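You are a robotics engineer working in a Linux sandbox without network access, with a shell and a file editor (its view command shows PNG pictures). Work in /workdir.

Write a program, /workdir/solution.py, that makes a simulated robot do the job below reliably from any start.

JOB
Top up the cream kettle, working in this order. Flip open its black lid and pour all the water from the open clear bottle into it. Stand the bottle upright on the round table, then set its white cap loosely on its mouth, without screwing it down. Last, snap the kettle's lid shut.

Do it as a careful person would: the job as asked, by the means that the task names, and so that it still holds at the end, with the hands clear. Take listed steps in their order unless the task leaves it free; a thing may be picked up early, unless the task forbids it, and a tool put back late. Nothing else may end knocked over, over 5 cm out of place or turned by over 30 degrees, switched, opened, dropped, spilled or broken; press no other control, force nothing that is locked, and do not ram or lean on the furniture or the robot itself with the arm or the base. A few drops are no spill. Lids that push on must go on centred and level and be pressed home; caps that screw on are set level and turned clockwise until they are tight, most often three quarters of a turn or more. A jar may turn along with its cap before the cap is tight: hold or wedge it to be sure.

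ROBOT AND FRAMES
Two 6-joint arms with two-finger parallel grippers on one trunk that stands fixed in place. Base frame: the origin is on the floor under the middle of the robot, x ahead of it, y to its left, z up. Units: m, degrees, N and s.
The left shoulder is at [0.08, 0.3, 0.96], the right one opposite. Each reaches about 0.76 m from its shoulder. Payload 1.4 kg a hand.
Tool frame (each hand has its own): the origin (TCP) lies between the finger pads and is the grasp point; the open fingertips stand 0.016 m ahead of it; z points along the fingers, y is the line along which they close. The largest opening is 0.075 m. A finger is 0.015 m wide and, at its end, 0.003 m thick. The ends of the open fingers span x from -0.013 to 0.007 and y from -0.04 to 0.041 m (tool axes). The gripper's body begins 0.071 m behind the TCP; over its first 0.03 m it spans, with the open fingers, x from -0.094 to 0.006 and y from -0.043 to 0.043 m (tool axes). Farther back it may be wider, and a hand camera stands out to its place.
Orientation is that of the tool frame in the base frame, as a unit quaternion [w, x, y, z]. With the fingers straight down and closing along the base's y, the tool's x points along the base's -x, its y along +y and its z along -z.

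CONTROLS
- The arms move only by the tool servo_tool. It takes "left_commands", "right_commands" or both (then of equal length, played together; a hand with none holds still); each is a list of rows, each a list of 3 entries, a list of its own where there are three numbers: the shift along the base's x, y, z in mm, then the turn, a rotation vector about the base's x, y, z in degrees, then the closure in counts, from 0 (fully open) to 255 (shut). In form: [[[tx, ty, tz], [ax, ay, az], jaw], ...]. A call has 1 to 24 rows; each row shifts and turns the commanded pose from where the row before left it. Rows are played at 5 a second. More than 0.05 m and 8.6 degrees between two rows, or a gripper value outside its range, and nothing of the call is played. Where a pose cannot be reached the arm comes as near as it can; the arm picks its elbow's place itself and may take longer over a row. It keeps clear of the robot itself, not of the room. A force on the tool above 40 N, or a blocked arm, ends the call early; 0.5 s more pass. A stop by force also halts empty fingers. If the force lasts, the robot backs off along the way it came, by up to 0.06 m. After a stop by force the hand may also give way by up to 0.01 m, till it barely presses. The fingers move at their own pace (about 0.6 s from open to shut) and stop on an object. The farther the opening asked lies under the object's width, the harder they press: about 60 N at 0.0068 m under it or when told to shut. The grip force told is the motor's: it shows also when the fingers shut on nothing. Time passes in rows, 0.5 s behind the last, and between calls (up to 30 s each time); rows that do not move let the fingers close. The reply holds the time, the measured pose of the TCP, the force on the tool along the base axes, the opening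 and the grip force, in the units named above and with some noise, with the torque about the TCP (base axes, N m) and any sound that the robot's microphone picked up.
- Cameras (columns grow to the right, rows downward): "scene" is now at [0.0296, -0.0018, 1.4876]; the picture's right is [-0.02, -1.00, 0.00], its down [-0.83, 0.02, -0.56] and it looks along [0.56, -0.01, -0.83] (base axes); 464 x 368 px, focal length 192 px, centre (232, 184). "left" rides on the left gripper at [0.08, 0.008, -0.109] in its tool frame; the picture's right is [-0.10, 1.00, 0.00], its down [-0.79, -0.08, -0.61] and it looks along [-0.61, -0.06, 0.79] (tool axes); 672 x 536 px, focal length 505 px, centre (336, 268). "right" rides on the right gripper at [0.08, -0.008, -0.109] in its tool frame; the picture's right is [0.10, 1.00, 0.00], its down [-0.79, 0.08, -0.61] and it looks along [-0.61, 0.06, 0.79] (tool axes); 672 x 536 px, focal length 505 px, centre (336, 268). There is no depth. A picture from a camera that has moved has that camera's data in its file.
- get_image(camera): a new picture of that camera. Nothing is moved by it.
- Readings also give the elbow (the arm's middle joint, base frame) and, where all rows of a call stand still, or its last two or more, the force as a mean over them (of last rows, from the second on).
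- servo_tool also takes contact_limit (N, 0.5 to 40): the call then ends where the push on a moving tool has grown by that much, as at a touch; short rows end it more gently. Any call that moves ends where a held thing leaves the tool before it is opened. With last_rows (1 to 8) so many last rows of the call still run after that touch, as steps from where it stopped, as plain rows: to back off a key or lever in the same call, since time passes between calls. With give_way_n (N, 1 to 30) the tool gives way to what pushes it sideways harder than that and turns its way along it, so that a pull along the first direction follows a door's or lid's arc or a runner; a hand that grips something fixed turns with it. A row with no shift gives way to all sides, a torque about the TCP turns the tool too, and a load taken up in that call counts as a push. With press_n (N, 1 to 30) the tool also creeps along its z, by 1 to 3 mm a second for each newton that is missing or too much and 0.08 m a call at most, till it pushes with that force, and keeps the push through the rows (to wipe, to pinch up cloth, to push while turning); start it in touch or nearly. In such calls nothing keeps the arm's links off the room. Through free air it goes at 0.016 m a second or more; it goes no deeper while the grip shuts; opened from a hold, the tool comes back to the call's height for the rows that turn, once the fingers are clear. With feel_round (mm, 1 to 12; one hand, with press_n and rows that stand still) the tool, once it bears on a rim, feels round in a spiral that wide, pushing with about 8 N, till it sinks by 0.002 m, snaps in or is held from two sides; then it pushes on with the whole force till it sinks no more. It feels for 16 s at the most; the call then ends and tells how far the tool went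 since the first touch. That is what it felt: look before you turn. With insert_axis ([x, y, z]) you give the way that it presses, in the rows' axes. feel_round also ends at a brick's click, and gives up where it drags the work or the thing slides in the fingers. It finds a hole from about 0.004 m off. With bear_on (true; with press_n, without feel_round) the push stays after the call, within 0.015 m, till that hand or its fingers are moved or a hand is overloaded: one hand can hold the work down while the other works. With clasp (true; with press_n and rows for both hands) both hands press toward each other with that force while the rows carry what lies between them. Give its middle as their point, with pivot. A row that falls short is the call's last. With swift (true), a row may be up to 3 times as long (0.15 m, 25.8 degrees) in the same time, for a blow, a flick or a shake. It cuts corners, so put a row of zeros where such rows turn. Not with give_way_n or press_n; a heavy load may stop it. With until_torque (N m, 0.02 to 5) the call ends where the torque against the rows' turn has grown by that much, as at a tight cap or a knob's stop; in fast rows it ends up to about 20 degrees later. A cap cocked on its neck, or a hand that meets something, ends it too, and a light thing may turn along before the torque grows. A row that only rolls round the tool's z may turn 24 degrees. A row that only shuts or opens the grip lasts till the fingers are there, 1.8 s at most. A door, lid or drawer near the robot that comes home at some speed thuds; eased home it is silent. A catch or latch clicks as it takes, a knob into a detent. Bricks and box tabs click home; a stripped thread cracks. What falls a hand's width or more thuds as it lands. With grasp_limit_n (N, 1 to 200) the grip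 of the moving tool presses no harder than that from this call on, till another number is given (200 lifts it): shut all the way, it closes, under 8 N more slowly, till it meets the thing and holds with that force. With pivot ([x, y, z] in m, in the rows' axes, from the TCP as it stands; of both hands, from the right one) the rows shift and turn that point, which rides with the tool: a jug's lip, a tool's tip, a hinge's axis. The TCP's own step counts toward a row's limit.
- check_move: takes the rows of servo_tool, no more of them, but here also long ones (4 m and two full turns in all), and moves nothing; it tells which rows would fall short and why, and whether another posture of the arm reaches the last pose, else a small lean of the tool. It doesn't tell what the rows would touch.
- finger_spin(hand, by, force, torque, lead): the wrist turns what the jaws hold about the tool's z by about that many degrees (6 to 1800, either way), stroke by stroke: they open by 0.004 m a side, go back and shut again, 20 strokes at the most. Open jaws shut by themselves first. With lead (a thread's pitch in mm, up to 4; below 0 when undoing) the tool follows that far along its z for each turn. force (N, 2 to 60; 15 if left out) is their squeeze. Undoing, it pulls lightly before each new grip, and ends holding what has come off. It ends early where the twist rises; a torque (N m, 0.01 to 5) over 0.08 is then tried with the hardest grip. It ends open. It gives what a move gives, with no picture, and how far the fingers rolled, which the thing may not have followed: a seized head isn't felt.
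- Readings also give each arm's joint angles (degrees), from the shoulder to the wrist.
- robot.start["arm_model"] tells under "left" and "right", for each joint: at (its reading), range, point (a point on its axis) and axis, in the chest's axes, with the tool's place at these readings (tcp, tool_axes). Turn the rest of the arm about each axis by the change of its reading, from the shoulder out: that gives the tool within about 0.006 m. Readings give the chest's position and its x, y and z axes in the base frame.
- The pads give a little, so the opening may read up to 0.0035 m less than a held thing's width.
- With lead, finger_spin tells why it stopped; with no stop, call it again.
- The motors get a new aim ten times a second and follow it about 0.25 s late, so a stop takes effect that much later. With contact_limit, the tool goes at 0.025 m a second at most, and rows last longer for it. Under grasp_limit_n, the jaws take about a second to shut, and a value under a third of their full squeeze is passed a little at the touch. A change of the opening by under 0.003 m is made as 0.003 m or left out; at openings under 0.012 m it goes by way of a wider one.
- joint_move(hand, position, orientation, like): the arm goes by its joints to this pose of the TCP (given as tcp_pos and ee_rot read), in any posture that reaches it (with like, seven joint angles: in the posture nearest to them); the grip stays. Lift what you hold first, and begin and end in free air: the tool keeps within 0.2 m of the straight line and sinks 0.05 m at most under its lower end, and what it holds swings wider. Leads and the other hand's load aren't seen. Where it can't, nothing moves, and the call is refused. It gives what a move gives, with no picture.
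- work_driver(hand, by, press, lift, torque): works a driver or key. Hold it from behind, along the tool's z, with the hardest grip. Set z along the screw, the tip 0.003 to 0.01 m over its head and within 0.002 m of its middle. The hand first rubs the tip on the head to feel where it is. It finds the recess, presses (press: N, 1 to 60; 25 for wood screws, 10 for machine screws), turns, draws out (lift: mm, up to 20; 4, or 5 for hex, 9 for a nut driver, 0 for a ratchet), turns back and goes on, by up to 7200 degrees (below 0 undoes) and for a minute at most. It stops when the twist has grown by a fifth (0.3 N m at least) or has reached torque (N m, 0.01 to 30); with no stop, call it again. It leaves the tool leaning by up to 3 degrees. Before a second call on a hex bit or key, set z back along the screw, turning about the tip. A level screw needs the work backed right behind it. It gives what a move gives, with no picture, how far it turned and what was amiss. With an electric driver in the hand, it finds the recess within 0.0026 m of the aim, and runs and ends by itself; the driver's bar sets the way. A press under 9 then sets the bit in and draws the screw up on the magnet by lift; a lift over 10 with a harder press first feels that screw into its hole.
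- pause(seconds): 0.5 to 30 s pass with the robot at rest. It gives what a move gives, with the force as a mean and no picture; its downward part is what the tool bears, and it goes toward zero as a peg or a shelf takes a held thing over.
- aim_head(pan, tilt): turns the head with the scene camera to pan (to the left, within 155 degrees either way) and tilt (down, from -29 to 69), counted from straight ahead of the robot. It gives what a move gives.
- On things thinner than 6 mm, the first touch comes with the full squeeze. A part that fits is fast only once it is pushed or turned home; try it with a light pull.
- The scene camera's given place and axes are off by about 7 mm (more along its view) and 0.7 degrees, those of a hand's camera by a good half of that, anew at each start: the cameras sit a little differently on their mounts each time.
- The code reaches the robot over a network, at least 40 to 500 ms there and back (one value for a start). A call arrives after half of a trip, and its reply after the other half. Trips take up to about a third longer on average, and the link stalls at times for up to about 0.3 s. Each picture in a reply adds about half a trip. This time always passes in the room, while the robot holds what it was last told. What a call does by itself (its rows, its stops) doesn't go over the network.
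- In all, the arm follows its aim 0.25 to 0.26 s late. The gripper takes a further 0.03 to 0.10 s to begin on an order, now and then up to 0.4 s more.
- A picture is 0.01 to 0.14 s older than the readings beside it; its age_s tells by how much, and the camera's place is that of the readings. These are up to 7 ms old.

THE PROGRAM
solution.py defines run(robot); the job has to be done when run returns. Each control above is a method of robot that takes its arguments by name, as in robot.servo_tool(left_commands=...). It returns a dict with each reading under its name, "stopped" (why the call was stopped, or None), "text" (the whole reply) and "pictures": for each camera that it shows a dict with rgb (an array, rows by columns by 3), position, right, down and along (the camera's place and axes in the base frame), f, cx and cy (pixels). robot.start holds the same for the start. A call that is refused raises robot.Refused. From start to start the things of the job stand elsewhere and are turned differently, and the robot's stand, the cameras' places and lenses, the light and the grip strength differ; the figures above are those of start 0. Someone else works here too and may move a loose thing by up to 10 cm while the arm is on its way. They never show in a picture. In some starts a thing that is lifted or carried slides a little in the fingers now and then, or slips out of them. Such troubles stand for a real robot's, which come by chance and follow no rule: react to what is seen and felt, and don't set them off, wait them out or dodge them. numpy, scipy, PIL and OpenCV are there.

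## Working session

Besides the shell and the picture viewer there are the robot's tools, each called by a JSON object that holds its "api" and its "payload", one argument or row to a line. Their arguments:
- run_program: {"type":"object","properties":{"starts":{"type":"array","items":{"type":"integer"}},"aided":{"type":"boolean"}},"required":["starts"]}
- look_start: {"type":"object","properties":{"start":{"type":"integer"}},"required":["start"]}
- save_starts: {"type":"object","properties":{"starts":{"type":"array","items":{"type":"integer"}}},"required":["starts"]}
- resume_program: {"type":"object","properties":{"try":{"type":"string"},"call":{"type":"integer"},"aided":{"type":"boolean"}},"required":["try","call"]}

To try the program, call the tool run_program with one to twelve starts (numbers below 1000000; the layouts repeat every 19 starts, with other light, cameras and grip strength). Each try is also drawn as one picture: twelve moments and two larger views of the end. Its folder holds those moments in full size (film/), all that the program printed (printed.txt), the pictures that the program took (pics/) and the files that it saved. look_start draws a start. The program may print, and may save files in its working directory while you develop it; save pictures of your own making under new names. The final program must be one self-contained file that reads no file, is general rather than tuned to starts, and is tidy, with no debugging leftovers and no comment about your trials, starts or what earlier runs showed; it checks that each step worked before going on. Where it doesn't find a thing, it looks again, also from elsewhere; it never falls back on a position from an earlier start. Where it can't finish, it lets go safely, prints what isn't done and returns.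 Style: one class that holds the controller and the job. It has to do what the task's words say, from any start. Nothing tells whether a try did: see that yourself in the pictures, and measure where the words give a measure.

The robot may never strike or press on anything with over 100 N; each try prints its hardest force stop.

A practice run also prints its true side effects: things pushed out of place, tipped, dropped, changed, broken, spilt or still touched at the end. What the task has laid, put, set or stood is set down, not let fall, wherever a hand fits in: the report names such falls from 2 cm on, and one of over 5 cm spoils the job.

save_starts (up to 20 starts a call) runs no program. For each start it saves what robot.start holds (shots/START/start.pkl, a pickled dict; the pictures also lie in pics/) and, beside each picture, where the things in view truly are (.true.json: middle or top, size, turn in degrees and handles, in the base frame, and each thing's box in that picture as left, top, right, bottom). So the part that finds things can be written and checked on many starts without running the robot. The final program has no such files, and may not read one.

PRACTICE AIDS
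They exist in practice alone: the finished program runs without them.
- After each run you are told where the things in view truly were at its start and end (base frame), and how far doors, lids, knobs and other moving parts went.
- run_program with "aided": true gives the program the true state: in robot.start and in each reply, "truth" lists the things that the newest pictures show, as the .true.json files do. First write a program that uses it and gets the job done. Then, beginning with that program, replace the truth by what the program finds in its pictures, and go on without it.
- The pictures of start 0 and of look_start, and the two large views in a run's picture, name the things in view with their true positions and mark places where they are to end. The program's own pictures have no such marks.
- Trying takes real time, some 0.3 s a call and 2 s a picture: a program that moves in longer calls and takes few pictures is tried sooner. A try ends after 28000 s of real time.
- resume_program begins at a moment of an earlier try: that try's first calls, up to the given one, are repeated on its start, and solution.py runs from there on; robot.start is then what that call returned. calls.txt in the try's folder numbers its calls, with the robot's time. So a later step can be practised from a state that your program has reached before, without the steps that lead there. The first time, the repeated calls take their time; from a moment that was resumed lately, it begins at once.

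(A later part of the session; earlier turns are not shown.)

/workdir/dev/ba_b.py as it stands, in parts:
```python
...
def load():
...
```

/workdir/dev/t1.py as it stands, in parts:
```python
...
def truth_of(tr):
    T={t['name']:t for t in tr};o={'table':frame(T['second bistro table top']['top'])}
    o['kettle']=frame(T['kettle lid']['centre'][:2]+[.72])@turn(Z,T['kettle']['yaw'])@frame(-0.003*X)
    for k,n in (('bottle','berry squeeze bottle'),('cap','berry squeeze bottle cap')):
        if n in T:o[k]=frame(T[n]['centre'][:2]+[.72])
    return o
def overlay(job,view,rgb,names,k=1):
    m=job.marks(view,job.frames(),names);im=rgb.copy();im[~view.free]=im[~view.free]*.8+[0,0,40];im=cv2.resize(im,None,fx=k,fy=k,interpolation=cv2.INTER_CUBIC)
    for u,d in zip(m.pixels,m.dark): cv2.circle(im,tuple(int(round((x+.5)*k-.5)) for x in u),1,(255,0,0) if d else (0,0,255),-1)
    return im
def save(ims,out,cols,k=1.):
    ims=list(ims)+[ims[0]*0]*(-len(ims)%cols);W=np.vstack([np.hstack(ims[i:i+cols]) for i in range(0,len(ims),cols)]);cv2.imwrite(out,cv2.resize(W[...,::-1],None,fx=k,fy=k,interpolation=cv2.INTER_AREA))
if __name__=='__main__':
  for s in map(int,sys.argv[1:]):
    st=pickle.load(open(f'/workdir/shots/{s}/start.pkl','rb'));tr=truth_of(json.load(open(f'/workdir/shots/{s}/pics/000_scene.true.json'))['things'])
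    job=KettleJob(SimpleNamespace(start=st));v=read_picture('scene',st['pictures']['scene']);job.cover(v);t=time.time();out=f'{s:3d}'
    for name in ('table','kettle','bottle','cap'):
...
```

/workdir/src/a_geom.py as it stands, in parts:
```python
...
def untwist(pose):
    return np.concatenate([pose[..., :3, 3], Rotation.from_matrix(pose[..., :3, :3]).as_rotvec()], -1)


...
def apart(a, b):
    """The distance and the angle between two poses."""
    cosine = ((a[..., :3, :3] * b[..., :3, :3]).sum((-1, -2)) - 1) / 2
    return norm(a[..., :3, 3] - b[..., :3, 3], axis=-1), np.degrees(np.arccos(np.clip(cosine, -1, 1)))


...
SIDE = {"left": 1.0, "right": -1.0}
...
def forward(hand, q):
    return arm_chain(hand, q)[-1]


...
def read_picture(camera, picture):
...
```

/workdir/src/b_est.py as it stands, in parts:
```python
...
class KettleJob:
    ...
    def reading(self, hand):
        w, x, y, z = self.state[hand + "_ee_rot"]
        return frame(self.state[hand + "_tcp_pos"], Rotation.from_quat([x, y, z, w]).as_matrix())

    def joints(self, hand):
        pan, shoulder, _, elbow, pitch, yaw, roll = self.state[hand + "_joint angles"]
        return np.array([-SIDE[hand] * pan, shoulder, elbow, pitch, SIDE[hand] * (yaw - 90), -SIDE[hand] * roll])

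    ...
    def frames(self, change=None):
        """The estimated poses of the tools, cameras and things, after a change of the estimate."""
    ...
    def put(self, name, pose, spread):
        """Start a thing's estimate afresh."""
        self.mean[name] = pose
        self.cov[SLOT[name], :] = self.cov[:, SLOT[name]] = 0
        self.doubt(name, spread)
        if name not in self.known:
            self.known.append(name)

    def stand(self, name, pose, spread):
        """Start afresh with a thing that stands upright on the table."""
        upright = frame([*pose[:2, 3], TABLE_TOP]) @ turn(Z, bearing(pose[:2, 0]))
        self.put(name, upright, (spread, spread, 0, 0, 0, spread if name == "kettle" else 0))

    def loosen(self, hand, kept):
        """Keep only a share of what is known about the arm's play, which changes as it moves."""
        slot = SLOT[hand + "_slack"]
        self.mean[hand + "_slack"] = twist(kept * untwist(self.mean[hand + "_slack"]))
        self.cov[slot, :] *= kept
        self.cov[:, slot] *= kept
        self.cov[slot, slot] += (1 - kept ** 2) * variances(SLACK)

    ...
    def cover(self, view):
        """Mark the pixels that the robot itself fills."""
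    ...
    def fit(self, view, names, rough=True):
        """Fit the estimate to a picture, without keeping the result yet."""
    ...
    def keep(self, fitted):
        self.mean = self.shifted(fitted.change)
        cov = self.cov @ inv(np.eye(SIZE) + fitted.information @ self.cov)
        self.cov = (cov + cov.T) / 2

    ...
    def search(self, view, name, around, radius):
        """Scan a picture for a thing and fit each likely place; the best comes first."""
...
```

```bash
cd /workdir && cat >> src/b_est.py <<'EOF'

    def match(self, view, names):
        """Update the estimate from those of the named things that the picture bears out."""
        for _ in range(3):
            if not names:
                break
            fitted = self.fit(view, names)
            shown = [name for name in names if fitted.counts[name]]
            names = [name for name in shown if fitted.scores[name] > (0.35 if name in FAINT else 0.45)]
            if names and (names == shown or min(fitted.counts[name] for name in names) > 0 and
                          sum(fitted.counts[name] for name in shown if name not in names) < 8):
                self.keep(fitted)
                return {name: fitted.scores[name] for name in names if fitted.counts[name] >= 12}
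        return {}
EOF
sed -i 's/^SLACK = .*/&\nFAINT = ("table", "bottle", "cap")/' src/b_est.py
cat > dev/t2.py <<'EOF'
from t1 import *
def replay(s,show=True):
    L=pickle.load(open(f'/workdir/runs/005_start{s}/log.pkl','rb'));st=L[0][2];tr=truth_of(st['truth'])
    job=KettleJob(SimpleNamespace(start=st));ims=[]
    for h in SIDE:
        v=read_picture(h,st['pictures'][h]);job.cover(v);print(h,job.match(v,[h]),untwist(job.mean[h+'_mount'])*1000)
    job.state=L[1][2];v=read_picture('scene',L[1][2]['pictures']['scene']);job.cover(v)
    for name in ('table','kettle','bottle','cap'):
        res=job.search(v,name,(0.6,0) if name=='table' else job.mean['table'][:3,3],0.3)
        job.stand(name,res[0][1],15)
        if name=='kettle': job.put('lid',np.eye(4),[0]*6)
    print(job.match(v,job.known))
    for tag,cam,d in L[2:]:
        t=time.time();job.state=d;job.loosen(cam,0.3);v=read_picture(cam,d['pictures'][cam]);job.cover(v)
        before=job.frames();r=job.match(v,job.known);P=job.frames()
        dd=apart(before[cam],P[cam])
        print(cam,' '.join(f'{k}:{x:.2f}' for k,x in r.items()).ljust(60),'jump %.1f %.1f'%(dd[0]*1000,dd[1]),'|',*[((P[n][:2,3]-tr[n][:2,3])*1000).round() for n in ('kettle','bottle','cap') if n in tr],'%.1f'%apart(P['kettle'],tr['kettle'])[1],'%.1fs'%(time.time()-t))
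        ims.append(overlay(job,v,d['pictures'][cam]['rgb'],job.known+[cam])[::-1,::-1])
    for h in SIDE: print(np.degrees(job.mean[h+'_joints']))
    save(ims,f'/workdir/pics/t2_{s}.png',6,.5)
if __name__=='__main__':
    for s in sys.argv[1:]: replay(s)
EOF
cd dev && python3 t2.py 1 3
```

```text
left {'left': np.float64(0.9140127625392042)} [ 3.274  0.92   5.505 -3.434  1.71  -0.351]
right {'right': np.float64(1.053653976841862)} [ 0.5   -1.786  0.025 -0.724  1.465 -1.695]
{'table': np.float64(0.8820688531950925), 'kettle': np.float64(0.8564954597314496), 'lid': np.float64(0.7838445054888977), 'bottle': np.float64(0.7436552678029651), 'cap': np.float64(0.5502936073945208)}
left table:0.89 kettle:0.67 lid:0.86 bottle:0.65 cap:0.55         jump 6.1 3.3 | [-4.  2.] [-6.  4.] [-5.  3.] 0.5 0.3s
left table:0.87 kettle:0.88 lid:0.84 bottle:0.60                  jump 0.9 0.3 | [-3.  2.] [-5.  3.] [-4.  2.] 0.4 0.2s
left table:0.78 kettle:0.62 lid:0.51                              jump 1.3 0.3 | [-3.  2.] [-4.  3.] [-4.  2.] 0.4 0.2s
left table:0.69 bottle:0.76                                       jump 2.7 0.4 | [-2.  2.] [-4.  3.] [-3.  2.] 0.5 0.2s
left table:0.75 kettle:0.60 lid:0.66 bottle:0.79 cap:0.56         jump 2.7 0.4 | [-1.  2.] [-3.  3.] [-2.  3.] 0.5 0.2s
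left table:0.67 bottle:0.79                                       jump 3.1 0.4 | [-1.  2.] [-3.  3.] [-2.  3.] 0.6 0.2s
left table:0.77 bottle:0.94 cap:0.68                              jump 1.7 0.3 | [-1.  2.] [-3.  3.] [-2.  3.] 0.6 0.2s
left table:0.85 kettle:0.85 lid:0.66 cap:0.63                     jump 3.0 0.2 | [-2.  2.] [-4.  3.] [-3.  3.] 0.5 0.2s
left table:0.67 kettle:0.87 lid:0.56 bottle:0.89                  jump 2.0 0.3 | [-2.  2.] [-4.  3.] [-3.  3.] 0.4 0.2s
left table:0.87 kettle:0.76 lid:0.87 bottle:0.56 cap:0.65         jump 2.3 0.2 | [-2.  3.] [-4.  3.] [-3.  3.] 0.4 0.2s
left table:0.56 kettle:0.77 lid:0.73 bottle:0.87                  jump 0.8 0.3 | [-2.  3.] [-4.  3.] [-3.  3.] 0.5 0.2s
left bottle:0.71                                                  jump 3.4 0.3 | [-2.  2.] [-3.  3.] [-3.  3.] 0.5 0.3s
left table:0.85 kettle:0.80 lid:0.83 bottle:0.50 cap:0.61         jump 2.6 0.2 | [-2.  2.] [-3.  3.] [-3.  3.] 0.5 0.2s
left table:0.70 kettle:0.51 bottle:0.78                           jump 3.3 0.4 | [-1.  2.] [-3.  3.] [-3.  3.] 0.5 0.2s
right table:0.92 kettle:0.72 lid:0.90                              jump 4.4 0.9 | [-1.  2.] [-4.  3.] [-3.  3.] 0.6 0.2s
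right table:0.70 kettle:0.57 bottle:0.80                           jump 3.2 1.0 | [-2.  2.] [-4.  2.] [-3.  3.] 0.6 0.2s
right table:0.66 kettle:0.74 lid:0.97 bottle:0.75                  jump 3.1 0.4 | [-2.  1.] [-5.  1.] [-4.  2.] 0.7 0.2s
right table:0.73 kettle:0.82 lid:0.97 bottle:0.91 cap:0.55         jump 1.5 0.5 | [-2.  0.] [-5.  0.] [-5.  1.] 0.7 0.2s
right table:0.56 kettle:0.95 cap:0.55                              jump 2.4 0.3 | [-3.  0.] [-5.  0.] [-5.  1.] 0.7 0.2s
right table:0.88 kettle:0.74 lid:0.78 bottle:0.88                  jump 1.3 0.4 | [-2.  0.] [-5.  0.] [-5.  1.] 0.7 0.2s
right table:0.59 bottle:0.70                                       jump 1.5 0.2 | [-3.  0.] [-5. -0.] [-5.  1.] 0.7 0.2s
right table:0.65 kettle:0.91 lid:0.83 bottle:0.88 cap:0.56         jump 1.3 0.4 | [-3. -0.] [-6. -0.] [-5.  1.] 0.7 0.2s
right table:0.64 kettle:0.84 lid:0.50 bottle:0.70                  jump 2.6 0.6 | [-3. -0.] [-5. -0.] [-5.  1.] 0.7 0.2s
right table:0.60 bottle:0.66                                       jump 0.9 0.2 | [-3. -0.] [-6. -1.] [-5.  0.] 0.7 0.2s
right table:0.59 kettle:0.60 bottle:0.79                           jump 2.6 0.1 | [-3. -0.] [-6. -1.] [-5.  0.] 0.8 0.2s
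right table:0.66 kettle:0.91 lid:0.92 cap:0.57                     jump 0.9 0.3 | [-3. -0.] [-6. -1.] [-5.  0.] 0.8 0.2s
right table:0.79 kettle:0.95 bottle:0.87 cap:0.50                  jump 0.9 0.3 | [-3. -0.] [-6. -1.] [-5.  0.] 0.7 0.2s
right table:0.62 kettle:0.78 lid:0.60 bottle:0.75                  jump 2.1 0.6 | [-3. -1.] [-6. -1.] [-5.  0.] 0.8 0.2s
[-0.43   0.359  0.068  1.178  0.859  4.216]
[-0.416  0.279 -0.127  1.676  1.223 -1.993]
left {'left': np.float64(0.9842880151339896)} [ 2.309  0.962 -1.485  0.416 -1.941 -6.985]
right {'right': np.float64(1.0477185467989567)} [ 2.071  1.309 -1.927  4.393  0.469 -1.76 ]
{'table': np.float64(0.8068723987928292), 'kettle': np.float64(0.9203272122596511), 'lid': np.float64(0.9221772903566718), 'bottle': np.float64(0.6252691826918197), 'cap': np.float64(0.46850303441406194)}
left kettle:0.73 lid:0.47 bottle:0.77                             jump 6.6 2.8 | [-1.  2.] [-3.  3.] [-3.  3.] 0.8 0.5s
left table:0.56 kettle:0.81 lid:0.95 bottle:0.70 cap:0.50         jump 5.3 1.9 | [-4.  4.] [-4.  5.] [-5.  6.] 0.1 0.2s
left kettle:0.65 lid:0.71 bottle:0.85                             jump 0.7 0.2 | [-4.  4.] [-5.  5.] [-5.  6.] 0.1 0.5s
left table:0.87 kettle:0.78 lid:0.73                              jump 0.8 0.3 | [-3.  4.] [-4.  4.] [-4.  5.] 0.1 0.2s
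left table:0.39 kettle:0.81 lid:0.66 bottle:0.70 cap:0.60         jump 0.8 0.2 | [-3.  4.] [-4.  4.] [-4.  5.] 0.0 0.2s
left kettle:0.75 bottle:0.76 cap:0.46                             jump 1.1 0.3 | [-3.  4.] [-4.  4.] [-4.  5.] 0.0 0.4s
left table:0.56 kettle:0.84 bottle:0.71 cap:0.51                  jump 2.3 0.1 | [-4.  4.] [-4.  4.] [-5.  5.] 0.0 0.2s
left kettle:0.80 lid:0.69 bottle:0.90                             jump 3.6 0.4 | [-4.  4.] [-4.  5.] [-5.  5.] 0.1 0.3s
left kettle:0.89 lid:0.78 bottle:0.68                             jump 2.1 0.1 | [-4.  4.] [-4.  5.] [-5.  5.] 0.1 0.3s
left table:0.39 kettle:0.84 lid:0.72 bottle:0.74                  jump 0.8 0.2 | [-4.  4.] [-5.  5.] [-5.  5.] 0.1 0.2s
left table:0.69 kettle:0.82 bottle:0.72 cap:0.57                  jump 1.5 0.2 | [-4.  4.] [-5.  5.] [-5.  5.] 0.1 0.4s
left table:0.82 kettle:0.79 lid:0.87 bottle:0.47                  jump 2.2 0.3 | [-4.  4.] [-5.  5.] [-5.  5.] 0.0 0.2s
left table:0.72 kettle:0.83 lid:0.84 cap:0.48                     jump 0.6 0.2 | [-4.  4.] [-5.  5.] [-5.  5.] 0.1 0.2s
left table:0.56 kettle:0.85 lid:0.77 bottle:0.64 cap:0.56         jump 1.1 0.4 | [-4.  4.] [-5.  5.] [-5.  5.] 0.1 0.3s
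right kettle:0.79 lid:0.47 bottle:0.61                             jump 12.0 2.9 | [-3.  5.] [-4.  5.] [-4.  5.] 0.2 0.3s
right kettle:0.47 bottle:0.65                                      jump 1.2 0.6 | [-2.  7.] [-2.  8.] [-2.  7.] 0.5 0.3s
right table:0.54 kettle:0.63 lid:0.89 bottle:0.64 cap:0.52         jump 1.5 0.5 | [-1.  9.] [ 0. 10.] [1. 9.] 0.7 0.2s
right table:0.45 kettle:0.96 cap:0.56                              jump 1.6 0.3 | [-1.  9.] [ 0. 10.] [1. 9.] 0.8 0.2s
right table:0.61 kettle:0.97 bottle:0.66 cap:0.49                  jump 1.3 0.4 | [-1.  9.] [ 0. 10.] [1. 8.] 0.8 0.2s
right kettle:0.74 lid:0.81 bottle:0.81                             jump 0.1 0.3 | [-1.  9.] [ 0. 10.] [1. 8.] 0.8 0.4s
right table:0.37 kettle:0.92 bottle:0.80                           jump 1.6 0.1 | [-0. 10.] [ 1. 11.] [2. 9.] 0.9 0.2s
right table:0.55 kettle:0.93 lid:0.71 bottle:0.72 cap:0.62         jump 3.1 0.4 | [-1.  9.] [ 1. 10.] [2. 8.] 0.9 0.3s
right table:0.86 kettle:0.75 lid:0.56                              jump 0.7 0.2 | [-1.  9.] [ 1. 10.] [2. 8.] 0.9 0.2s
right table:0.41 kettle:0.73 lid:0.71 bottle:0.73                  jump 4.4 0.5 | [-0.  9.] [ 1. 10.] [2. 8.] 1.0 0.2s
right kettle:0.87 lid:0.47 bottle:0.66                             jump 0.9 0.2 | [-0.  9.] [ 1. 10.] [2. 8.] 1.0 0.4s
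right table:0.55 kettle:0.96 bottle:0.82 cap:0.64                  jump 2.3 0.2 | [-0.  9.] [ 1. 10.] [2. 8.] 1.0 0.2s
right table:0.64 kettle:0.92 bottle:0.78 cap:0.64                  jump 1.3 0.4 | [-0.  9.] [ 1. 10.] [2. 8.] 1.0 0.2s
right table:0.57 kettle:0.79 lid:0.87 bottle:0.64                  jump 1.0 0.3 | [-0.  9.] [ 2. 10.] [2. 8.] 1.0 0.2s
[-0.012  0.251 -0.082  1.338  3.    -1.036]
[ 1.488 -0.493  0.566 -1.714 -1.263 -2.703]
```

View /workdir/pics/t2_3.png

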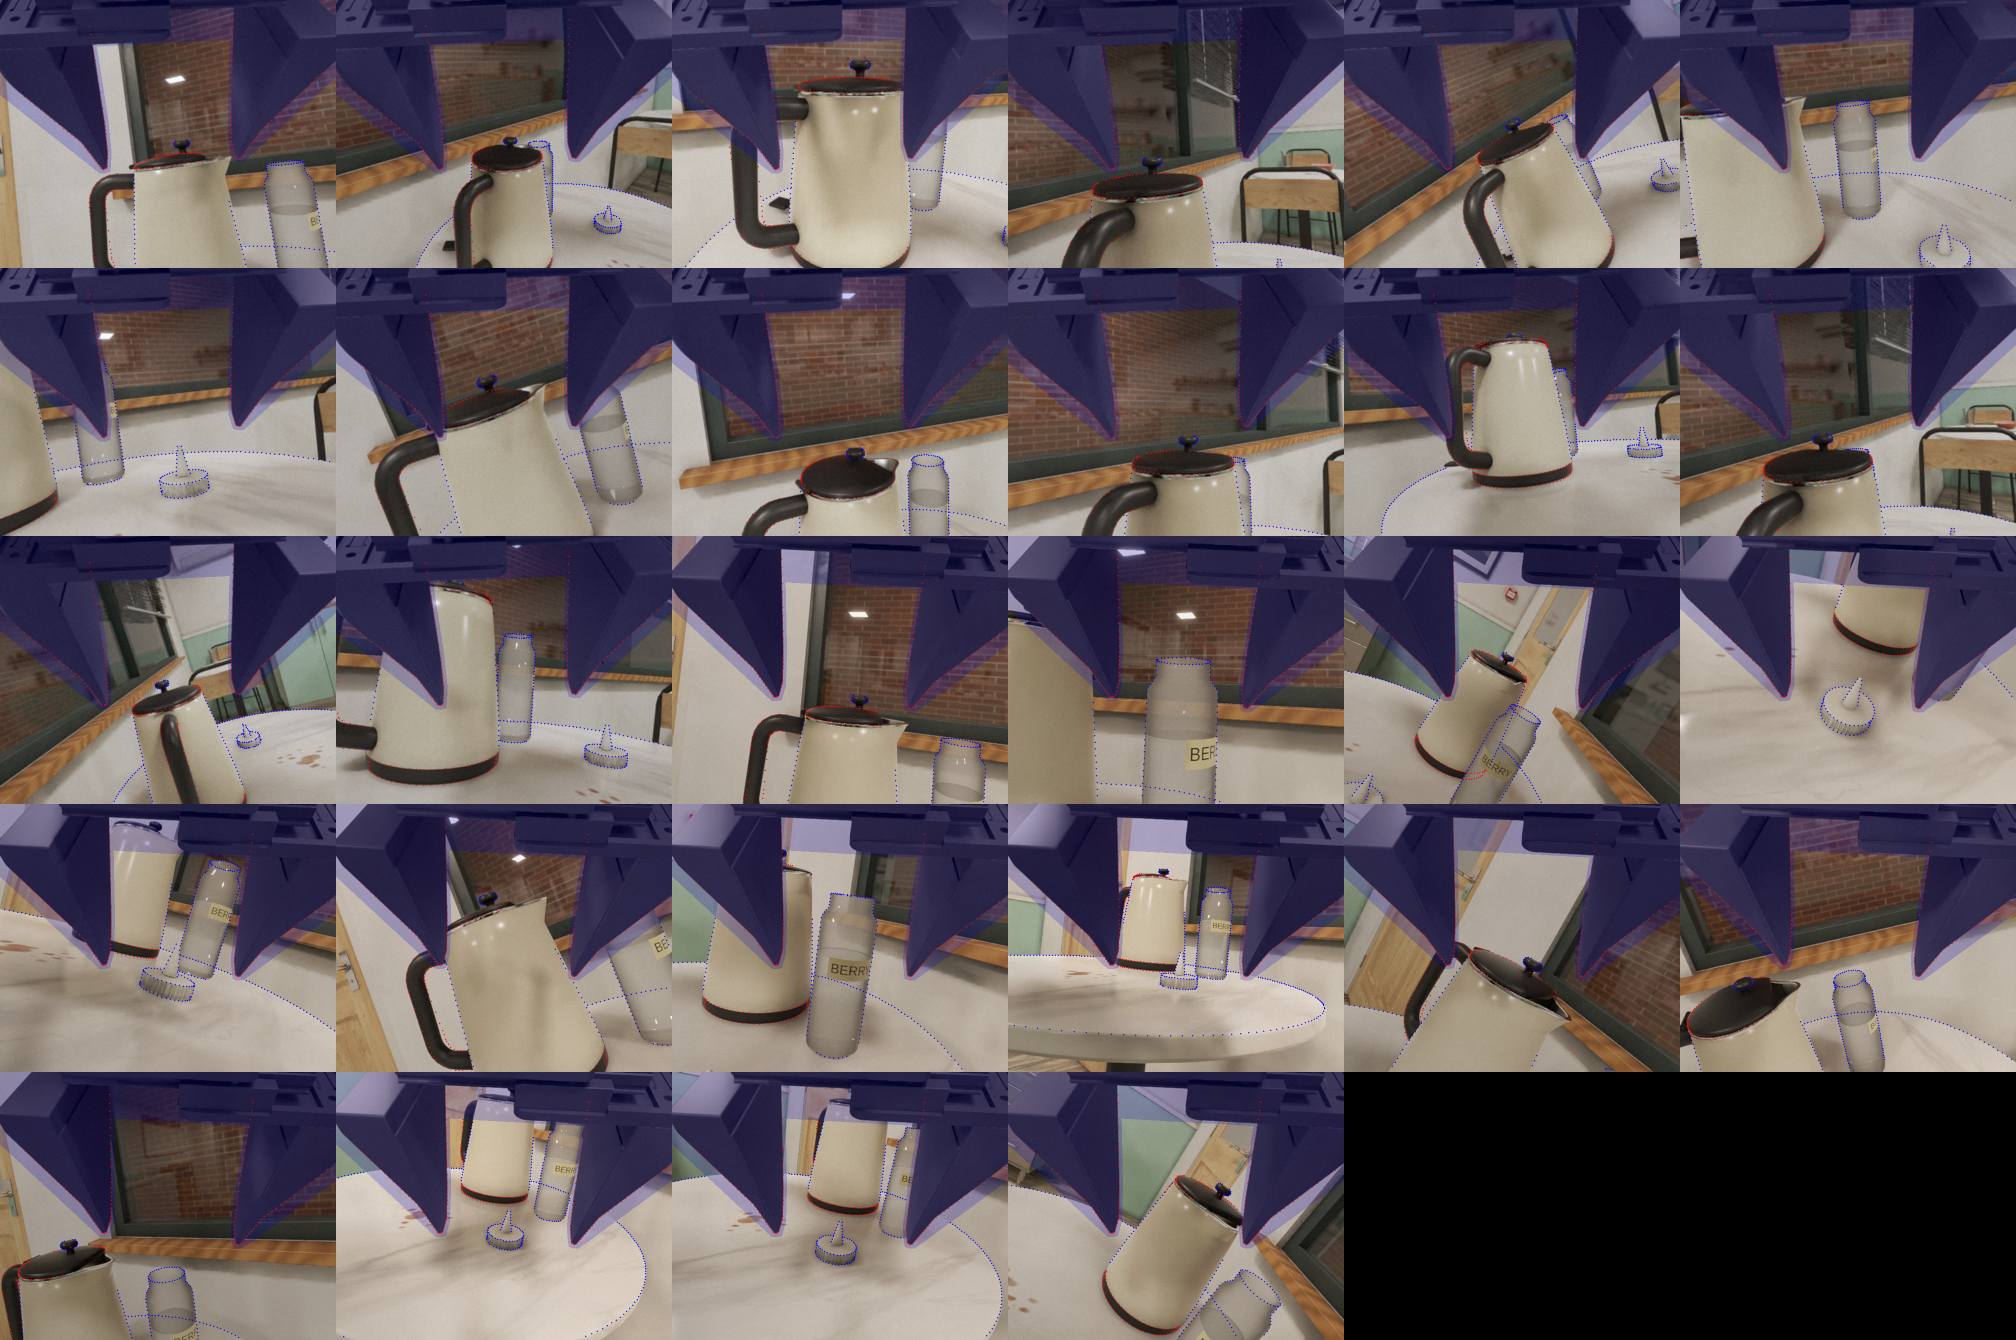

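```bash
cd /workdir/dev && python3 t2.py 4 8 12 14 | cut -c1-130 | awk 'NR%33<8 || NR%33>29 || /jump [0-9][0-9]/'
```

```text
left {'left': np.float64(1.0384754488671204)} [-4.257 -2.355  5.329  2.523 -2.776 -4.712]
right {'right': np.float64(0.9894410190884919)} [ 1.082  3.469 -5.891  3.007 -1.174 -0.025]
{'table': np.float64(0.9334390165539499), 'kettle': np.float64(0.827716670184737), 'lid': np.float64(0.9370865437871716), 'bottle'
left table:0.83 kettle:0.90 lid:0.55                              jump 5.6 4.3 | [3. 0.] [4. 2.] [158.  33.] 1.6 0.4s
left table:0.76 kettle:0.70 lid:0.45 bottle:0.79                  jump 15.6 3.4 | [-6.  1.] [-3.  1.] [148.  33.] 0.9 0.4s
left table:0.61 kettle:0.81 lid:0.55 bottle:0.78                  jump 2.3 0.4 | [-7.  2.] [-4.  2.] [147.  35.] 0.9 0.4s
left table:0.80 kettle:0.92 bottle:0.71                           jump 6.1 1.1 | [-8.  3.] [-7.  3.] [145.  35.] 0.8 0.4s
right table:0.84 kettle:0.85 bottle:0.76                           jump 1.6 0.4 | [-8.  6.] [-3.  6.] [150.  36.] 1.4 0.4s
right table:0.86 kettle:0.66 lid:0.81                              jump 2.5 0.4 | [-8.  6.] [-3.  6.] [150.  36.] 1.4 0.2s
[ 1.663  0.886  0.058  3.462 -1.431  0.577]
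[ 0.644 -0.236  0.352 -0.035  0.561 -1.325]
left {'left': np.float64(0.9864640871824334)} [ 2.049 -1.671 -7.342  1.678  0.971  0.435]
right {'right': np.float64(1.0758763464927978)} [-1.554 -3.201 -0.567  3.047 -0.552  0.101]
{'table': np.float64(0.9027903777400434), 'kettle': np.float64(0.8586634953439805), 'lid': np.float64(0.8632984515805078), 'bottle
left table:0.49 kettle:0.81 lid:0.51 bottle:0.78                  jump 11.1 2.1 | [-8. -5.] [-9. -4.] [122.  89.] 0.5 0.2s
left table:0.73 kettle:0.80 lid:0.65 bottle:0.56                  jump 1.3 0.5 | [-7. -5.] [-8. -4.] [123.  89.] 0.7 0.2s
left table:0.49 kettle:0.84 lid:0.68 bottle:0.94                  jump 1.7 0.2 | [-7. -5.] [-8. -4.] [123.  89.] 0.6 0.4s
left table:0.68 kettle:0.82 lid:0.55 bottle:0.78                  jump 0.8 0.2 | [-7. -5.] [-8. -4.] [123.  89.] 0.5 0.4s
right table:0.86 kettle:0.60 bottle:0.73                           jump 2.4 0.1 | [-4.  6.] [-2.  4.] [128.  99.] 0.4 0.3s
right table:0.80 kettle:0.72 lid:0.65 bottle:0.36                  jump 3.1 0.1 | [-4.  6.] [-2.  4.] [128.  99.] 0.4 0.2s
[ 0.989  0.077  0.183  1.754 -1.251  1.23 ]
[ 0.469 -0.302  0.747 -0.572  0.072  0.795]
left {'left': np.float64(0.952461138474012)} [-3.335 -0.988 -2.476  2.833 -3.587 -3.476]
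right {'right': np.float64(1.0338111600795685)} [-1.266  0.135 -0.62   1.413  1.337  5.757]
{'table': np.float64(0.8191106276852338), 'kettle': np.float64(0.7928302202825253), 'lid': np.float64(0.8044321405701962), 'bottle
left table:0.92 kettle:0.85 lid:0.68                              jump 7.8 3.1 | [1. 0.] [-2. -1.] [ 3. -1.] 0.4 0.2s
left table:0.82 kettle:0.66 lid:0.96 bottle:0.70 cap:0.49         jump 5.0 0.8 | [ 5. -3.] [ 1. -4.] [ 2. -2.] 0.7 0.2s
left table:0.77 kettle:0.79 lid:0.60 bottle:0.93 cap:0.57         jump 2.1 0.3 | [ 7. -4.] [ 3. -4.] [ 3. -2.] 0.7 0.2s
left bottle:0.81                                                  jump 3.9 0.1 | [ 9. -4.] [ 5. -5.] [ 6. -3.] 0.7 0.2s
right table:0.86 kettle:0.73 lid:0.66                              jump 16.9 3.6 | [ 9. -7.] [ 3. -9.] [ 5. -5.] 1.0 0.2s
right table:0.78 kettle:0.95 bottle:0.77 cap:0.59                  jump 2.6 0.2 | [  5. -17.] [ -7. -20.] [ -4. -14.] 1.8 0.2s
right table:0.86 kettle:0.85 lid:0.76                              jump 3.3 0.4 | [  5. -17.] [ -7. -20.] [ -4. -14.] 1.8 0.2s
[-1.806 -0.15   0.039 -2.273 -0.073  2.476]
[-2.662  0.738 -0.299  3.248  2.188 -5.516]
left {'left': np.float64(0.818758530277386)} [-0.089 -2.346 -0.722 -0.541  1.129 -0.177]
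right {'right': np.float64(0.9991801939292144)} [-0.584  4.401  2.467 -1.359  0.293 -0.712]
{'table': np.float64(0.8333305778450277), 'kettle': np.float64(0.8410145276934855), 'lid': np.float64(0.9670491715705074), 'bottle
left kettle:0.74 lid:0.56                                         jump 2.2 3.1 | [ 5. -2.] [ 1. -1.] [ 5. -1.] 0.6 0.2s
left table:0.54 kettle:0.78 lid:0.89 bottle:0.69                  jump 0.8 0.5 | [ 4. -2.] [ 2. -1.] [ 5. -1.] 0.5 0.2s
left table:0.57 kettle:0.75 lid:0.54 bottle:0.59                  jump 1.1 0.7 | [ 3. -2.] [ 1. -1.] [ 4. -2.] 0.3 0.2s
left table:0.48 kettle:0.63 lid:0.54 bottle:0.70                  jump 1.9 0.4 | [ 2. -2.] [ 1. -2.] [ 4. -2.] 0.3 0.2s
right table:0.56 kettle:0.82 lid:0.71 bottle:0.38                  jump 21.9 5.1 | [ 3. -4.] [ 1. -3.] [ 1. -3.] 0.6 0.2s
right                                                              jump 0.0 0.0 | [ -2. -15.] [ -8. -12.] [ -9. -10.] 1.9 0.1s
right                                                              jump 0.0 0.0 | [ -2. -15.] [ -8. -12.] [ -9. -10.] 1.9 0.1s
[-1.908 -0.706  1.017 -1.199  0.741 -2.491]
[-1.802  0.579  0.731  3.606 -0.65  -0.641]
```

```bash
cd /workdir && cat runs/005_start1/pics/008_left.json; echo; head -c 1500 runs/005_start1/calls.txt; python3 - <<'EOF'
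import sys; sys.path.insert(0,'/workdir/dev')
from t1 import *
L=pickle.load(open('/workdir/runs/005_start1/log.pkl','rb'))
st=L[0][2]
job=KettleJob(SimpleNamespace(start=st))
for tag,cam,d in L[2:12]:
    job.state=d;v=read_picture(cam,d['pictures'][cam])
    print(untwist(inv(job.reading(cam)@job.given[cam])@v.pose)*[1000,1000,1000,57.3,57.3,57.3], untwist(inv(forward(cam,job.joints(cam)))@job.reading(cam))*[1000,1000,1000,57.3,57.3,57.3])
print(d['left_ee_rot'],d['left_tcp_pos'],d['left_joint angles'],{k:v for k,v in d['pictures'][cam].items() if k!='rgb'})
EOF
```

```text
{"position": [0.3538, 0.4019, 1.0619], "right": [0.8376, 0.3026, 0.4548], "down": [-0.3487, -0.3447, 0.8715], "along": [0.4205, -0.8886, -0.1831], "f": 505.2, "cx": 336.0, "cy": 268.0, "age_s": 0.107}
1 1.4 s servo_tool
2 3.1 s servo_tool
3 4.5 s servo_tool
4 6.2 s servo_tool
5 6.3 s get_image
6 9.8 s servo_tool
7 9.9 s get_image
8 12.5 s servo_tool
9 12.6 s get_image
10 15.1 s servo_tool
11 18.0 s servo_tool
12 18.1 s get_image
13 21.0 s servo_tool
14 24.7 s servo_tool
15 24.8 s get_image
16 26.6 s servo_tool
17 26.7 s get_image
18 29.1 s servo_tool
19 29.2 s get_image
20 32.6 s servo_tool
21 32.7 s get_image
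22 36.8 s servo_tool
23 39.7 s servo_tool
24 39.8 s get_image
25 42.5 s servo_tool
26 42.6 s get_image
27 45.0 s servo_tool
28 45.1 s get_image
29 48.2 s servo_tool
30 51.5 s servo_tool
31 51.6 s get_image
32 54.1 s servo_tool
33 54.2 s get_image
34 58.8 s servo_tool
35 62.0 s servo_tool
36 62.2 s get_image
37 65.8 s servo_tool
38 70.2 s servo_tool
39 70.3 s get_image
40 74.9 s servo_tool
41 78.5 s servo_tool
42 78.7 s get_image
43 81.8 s servo_tool
44 81.9 s get_image
45 84.0 s servo_tool
46 84.2 s get_image
47 87.3 s servo_tool
48 87.4 s get_image
49 89.8 s servo_tool
50 89.9 s get_image
51 93.0 s servo_tool
52 95.7 s servo_tool
53 95.8 s get_image
54 98.7 s servo_tool
55 98.8 s get_image
56 101.8 s servo_tool
57 101.9 s get_image
58 104.6 s servo_tool
59 104.7 s get_image
60 108.2 s servo_tool
61 108.4 s get_image
62 110.3 s servo_tool
63 110.4 s get_image
64 112.8 s servo_tool
65 112.9 s get_image
66 115.4 s servo_tool
67 115.5 s get_image
68 118.7 s servo_tool
69 118.8 s get_image
70 122.3 s servo_tool
[ 0.054 -0.737  0.098 -0.133  0.056 -0.071] [ 0.083 -0.309 -0.306  0.005  0.046 -0.019]
[ 0.107 -0.618 -0.147 -0.102  0.043 -0.055] [ 0.19  -0.148  0.214 -0.014  0.091  0.012]
[-0.169  0.098  0.088  0.026  0.021 -0.02 ] [ 0.083 -0.063 -0.243  0.009 -0.114  0.071]
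[ 0.425 -0.6   -0.224 -0.112  0.138 -0.067] [-0.061 -0.094 -0.127  0.032  0.013  0.069]
[ 0.004 -0.091  0.114 -0.09   0.023 -0.015] [ 0.187 -0.005 -0.125 -0.015  0.02  -0.032]
[-0.109 -0.317 -0.19  -0.119  0.075 -0.02 ] [-0.557  0.219 -0.148  0.024 -0.032  0.001]
[ 0.21  -0.38   0.159 -0.188 -0.028  0.053] [ 0.137  0.085  0.226  0.029  0.015 -0.1  ]
[ 0.157 -0.746  0.233 -0.132  0.114 -0.055] [-0.452 -0.175 -0.256  0.065  0.028  0.112]
[ 0.226 -0.452  0.152 -0.087 -0.004  0.077] [ 0.494 -0.4    0.328  0.054  0.099 -0.066]
[ 0.176 -0.688 -0.174 -0.147 -0.019 -0.127] [ 0.27   0.276 -0.047 -0.07   0.051 -0.035]
[0.347, 0.468, 0.801, -0.139] [0.4797, 0.1738, 0.9987] [10.0, 11.7, 0.0, 94.2, 38.6, 62.2, -41.6] {'position': array([0.414, 0.29 , 1.023]), 'right': array([0.875, 0.456, 0.166]), 'down': array([-0.071, -0.218,  0.973]), 'along': array([ 0.48 , -0.863, -0.158]), 'f': 505.2, 'cx': 336.0, 'cy': 268.0, 'age_s': 0.112}
```

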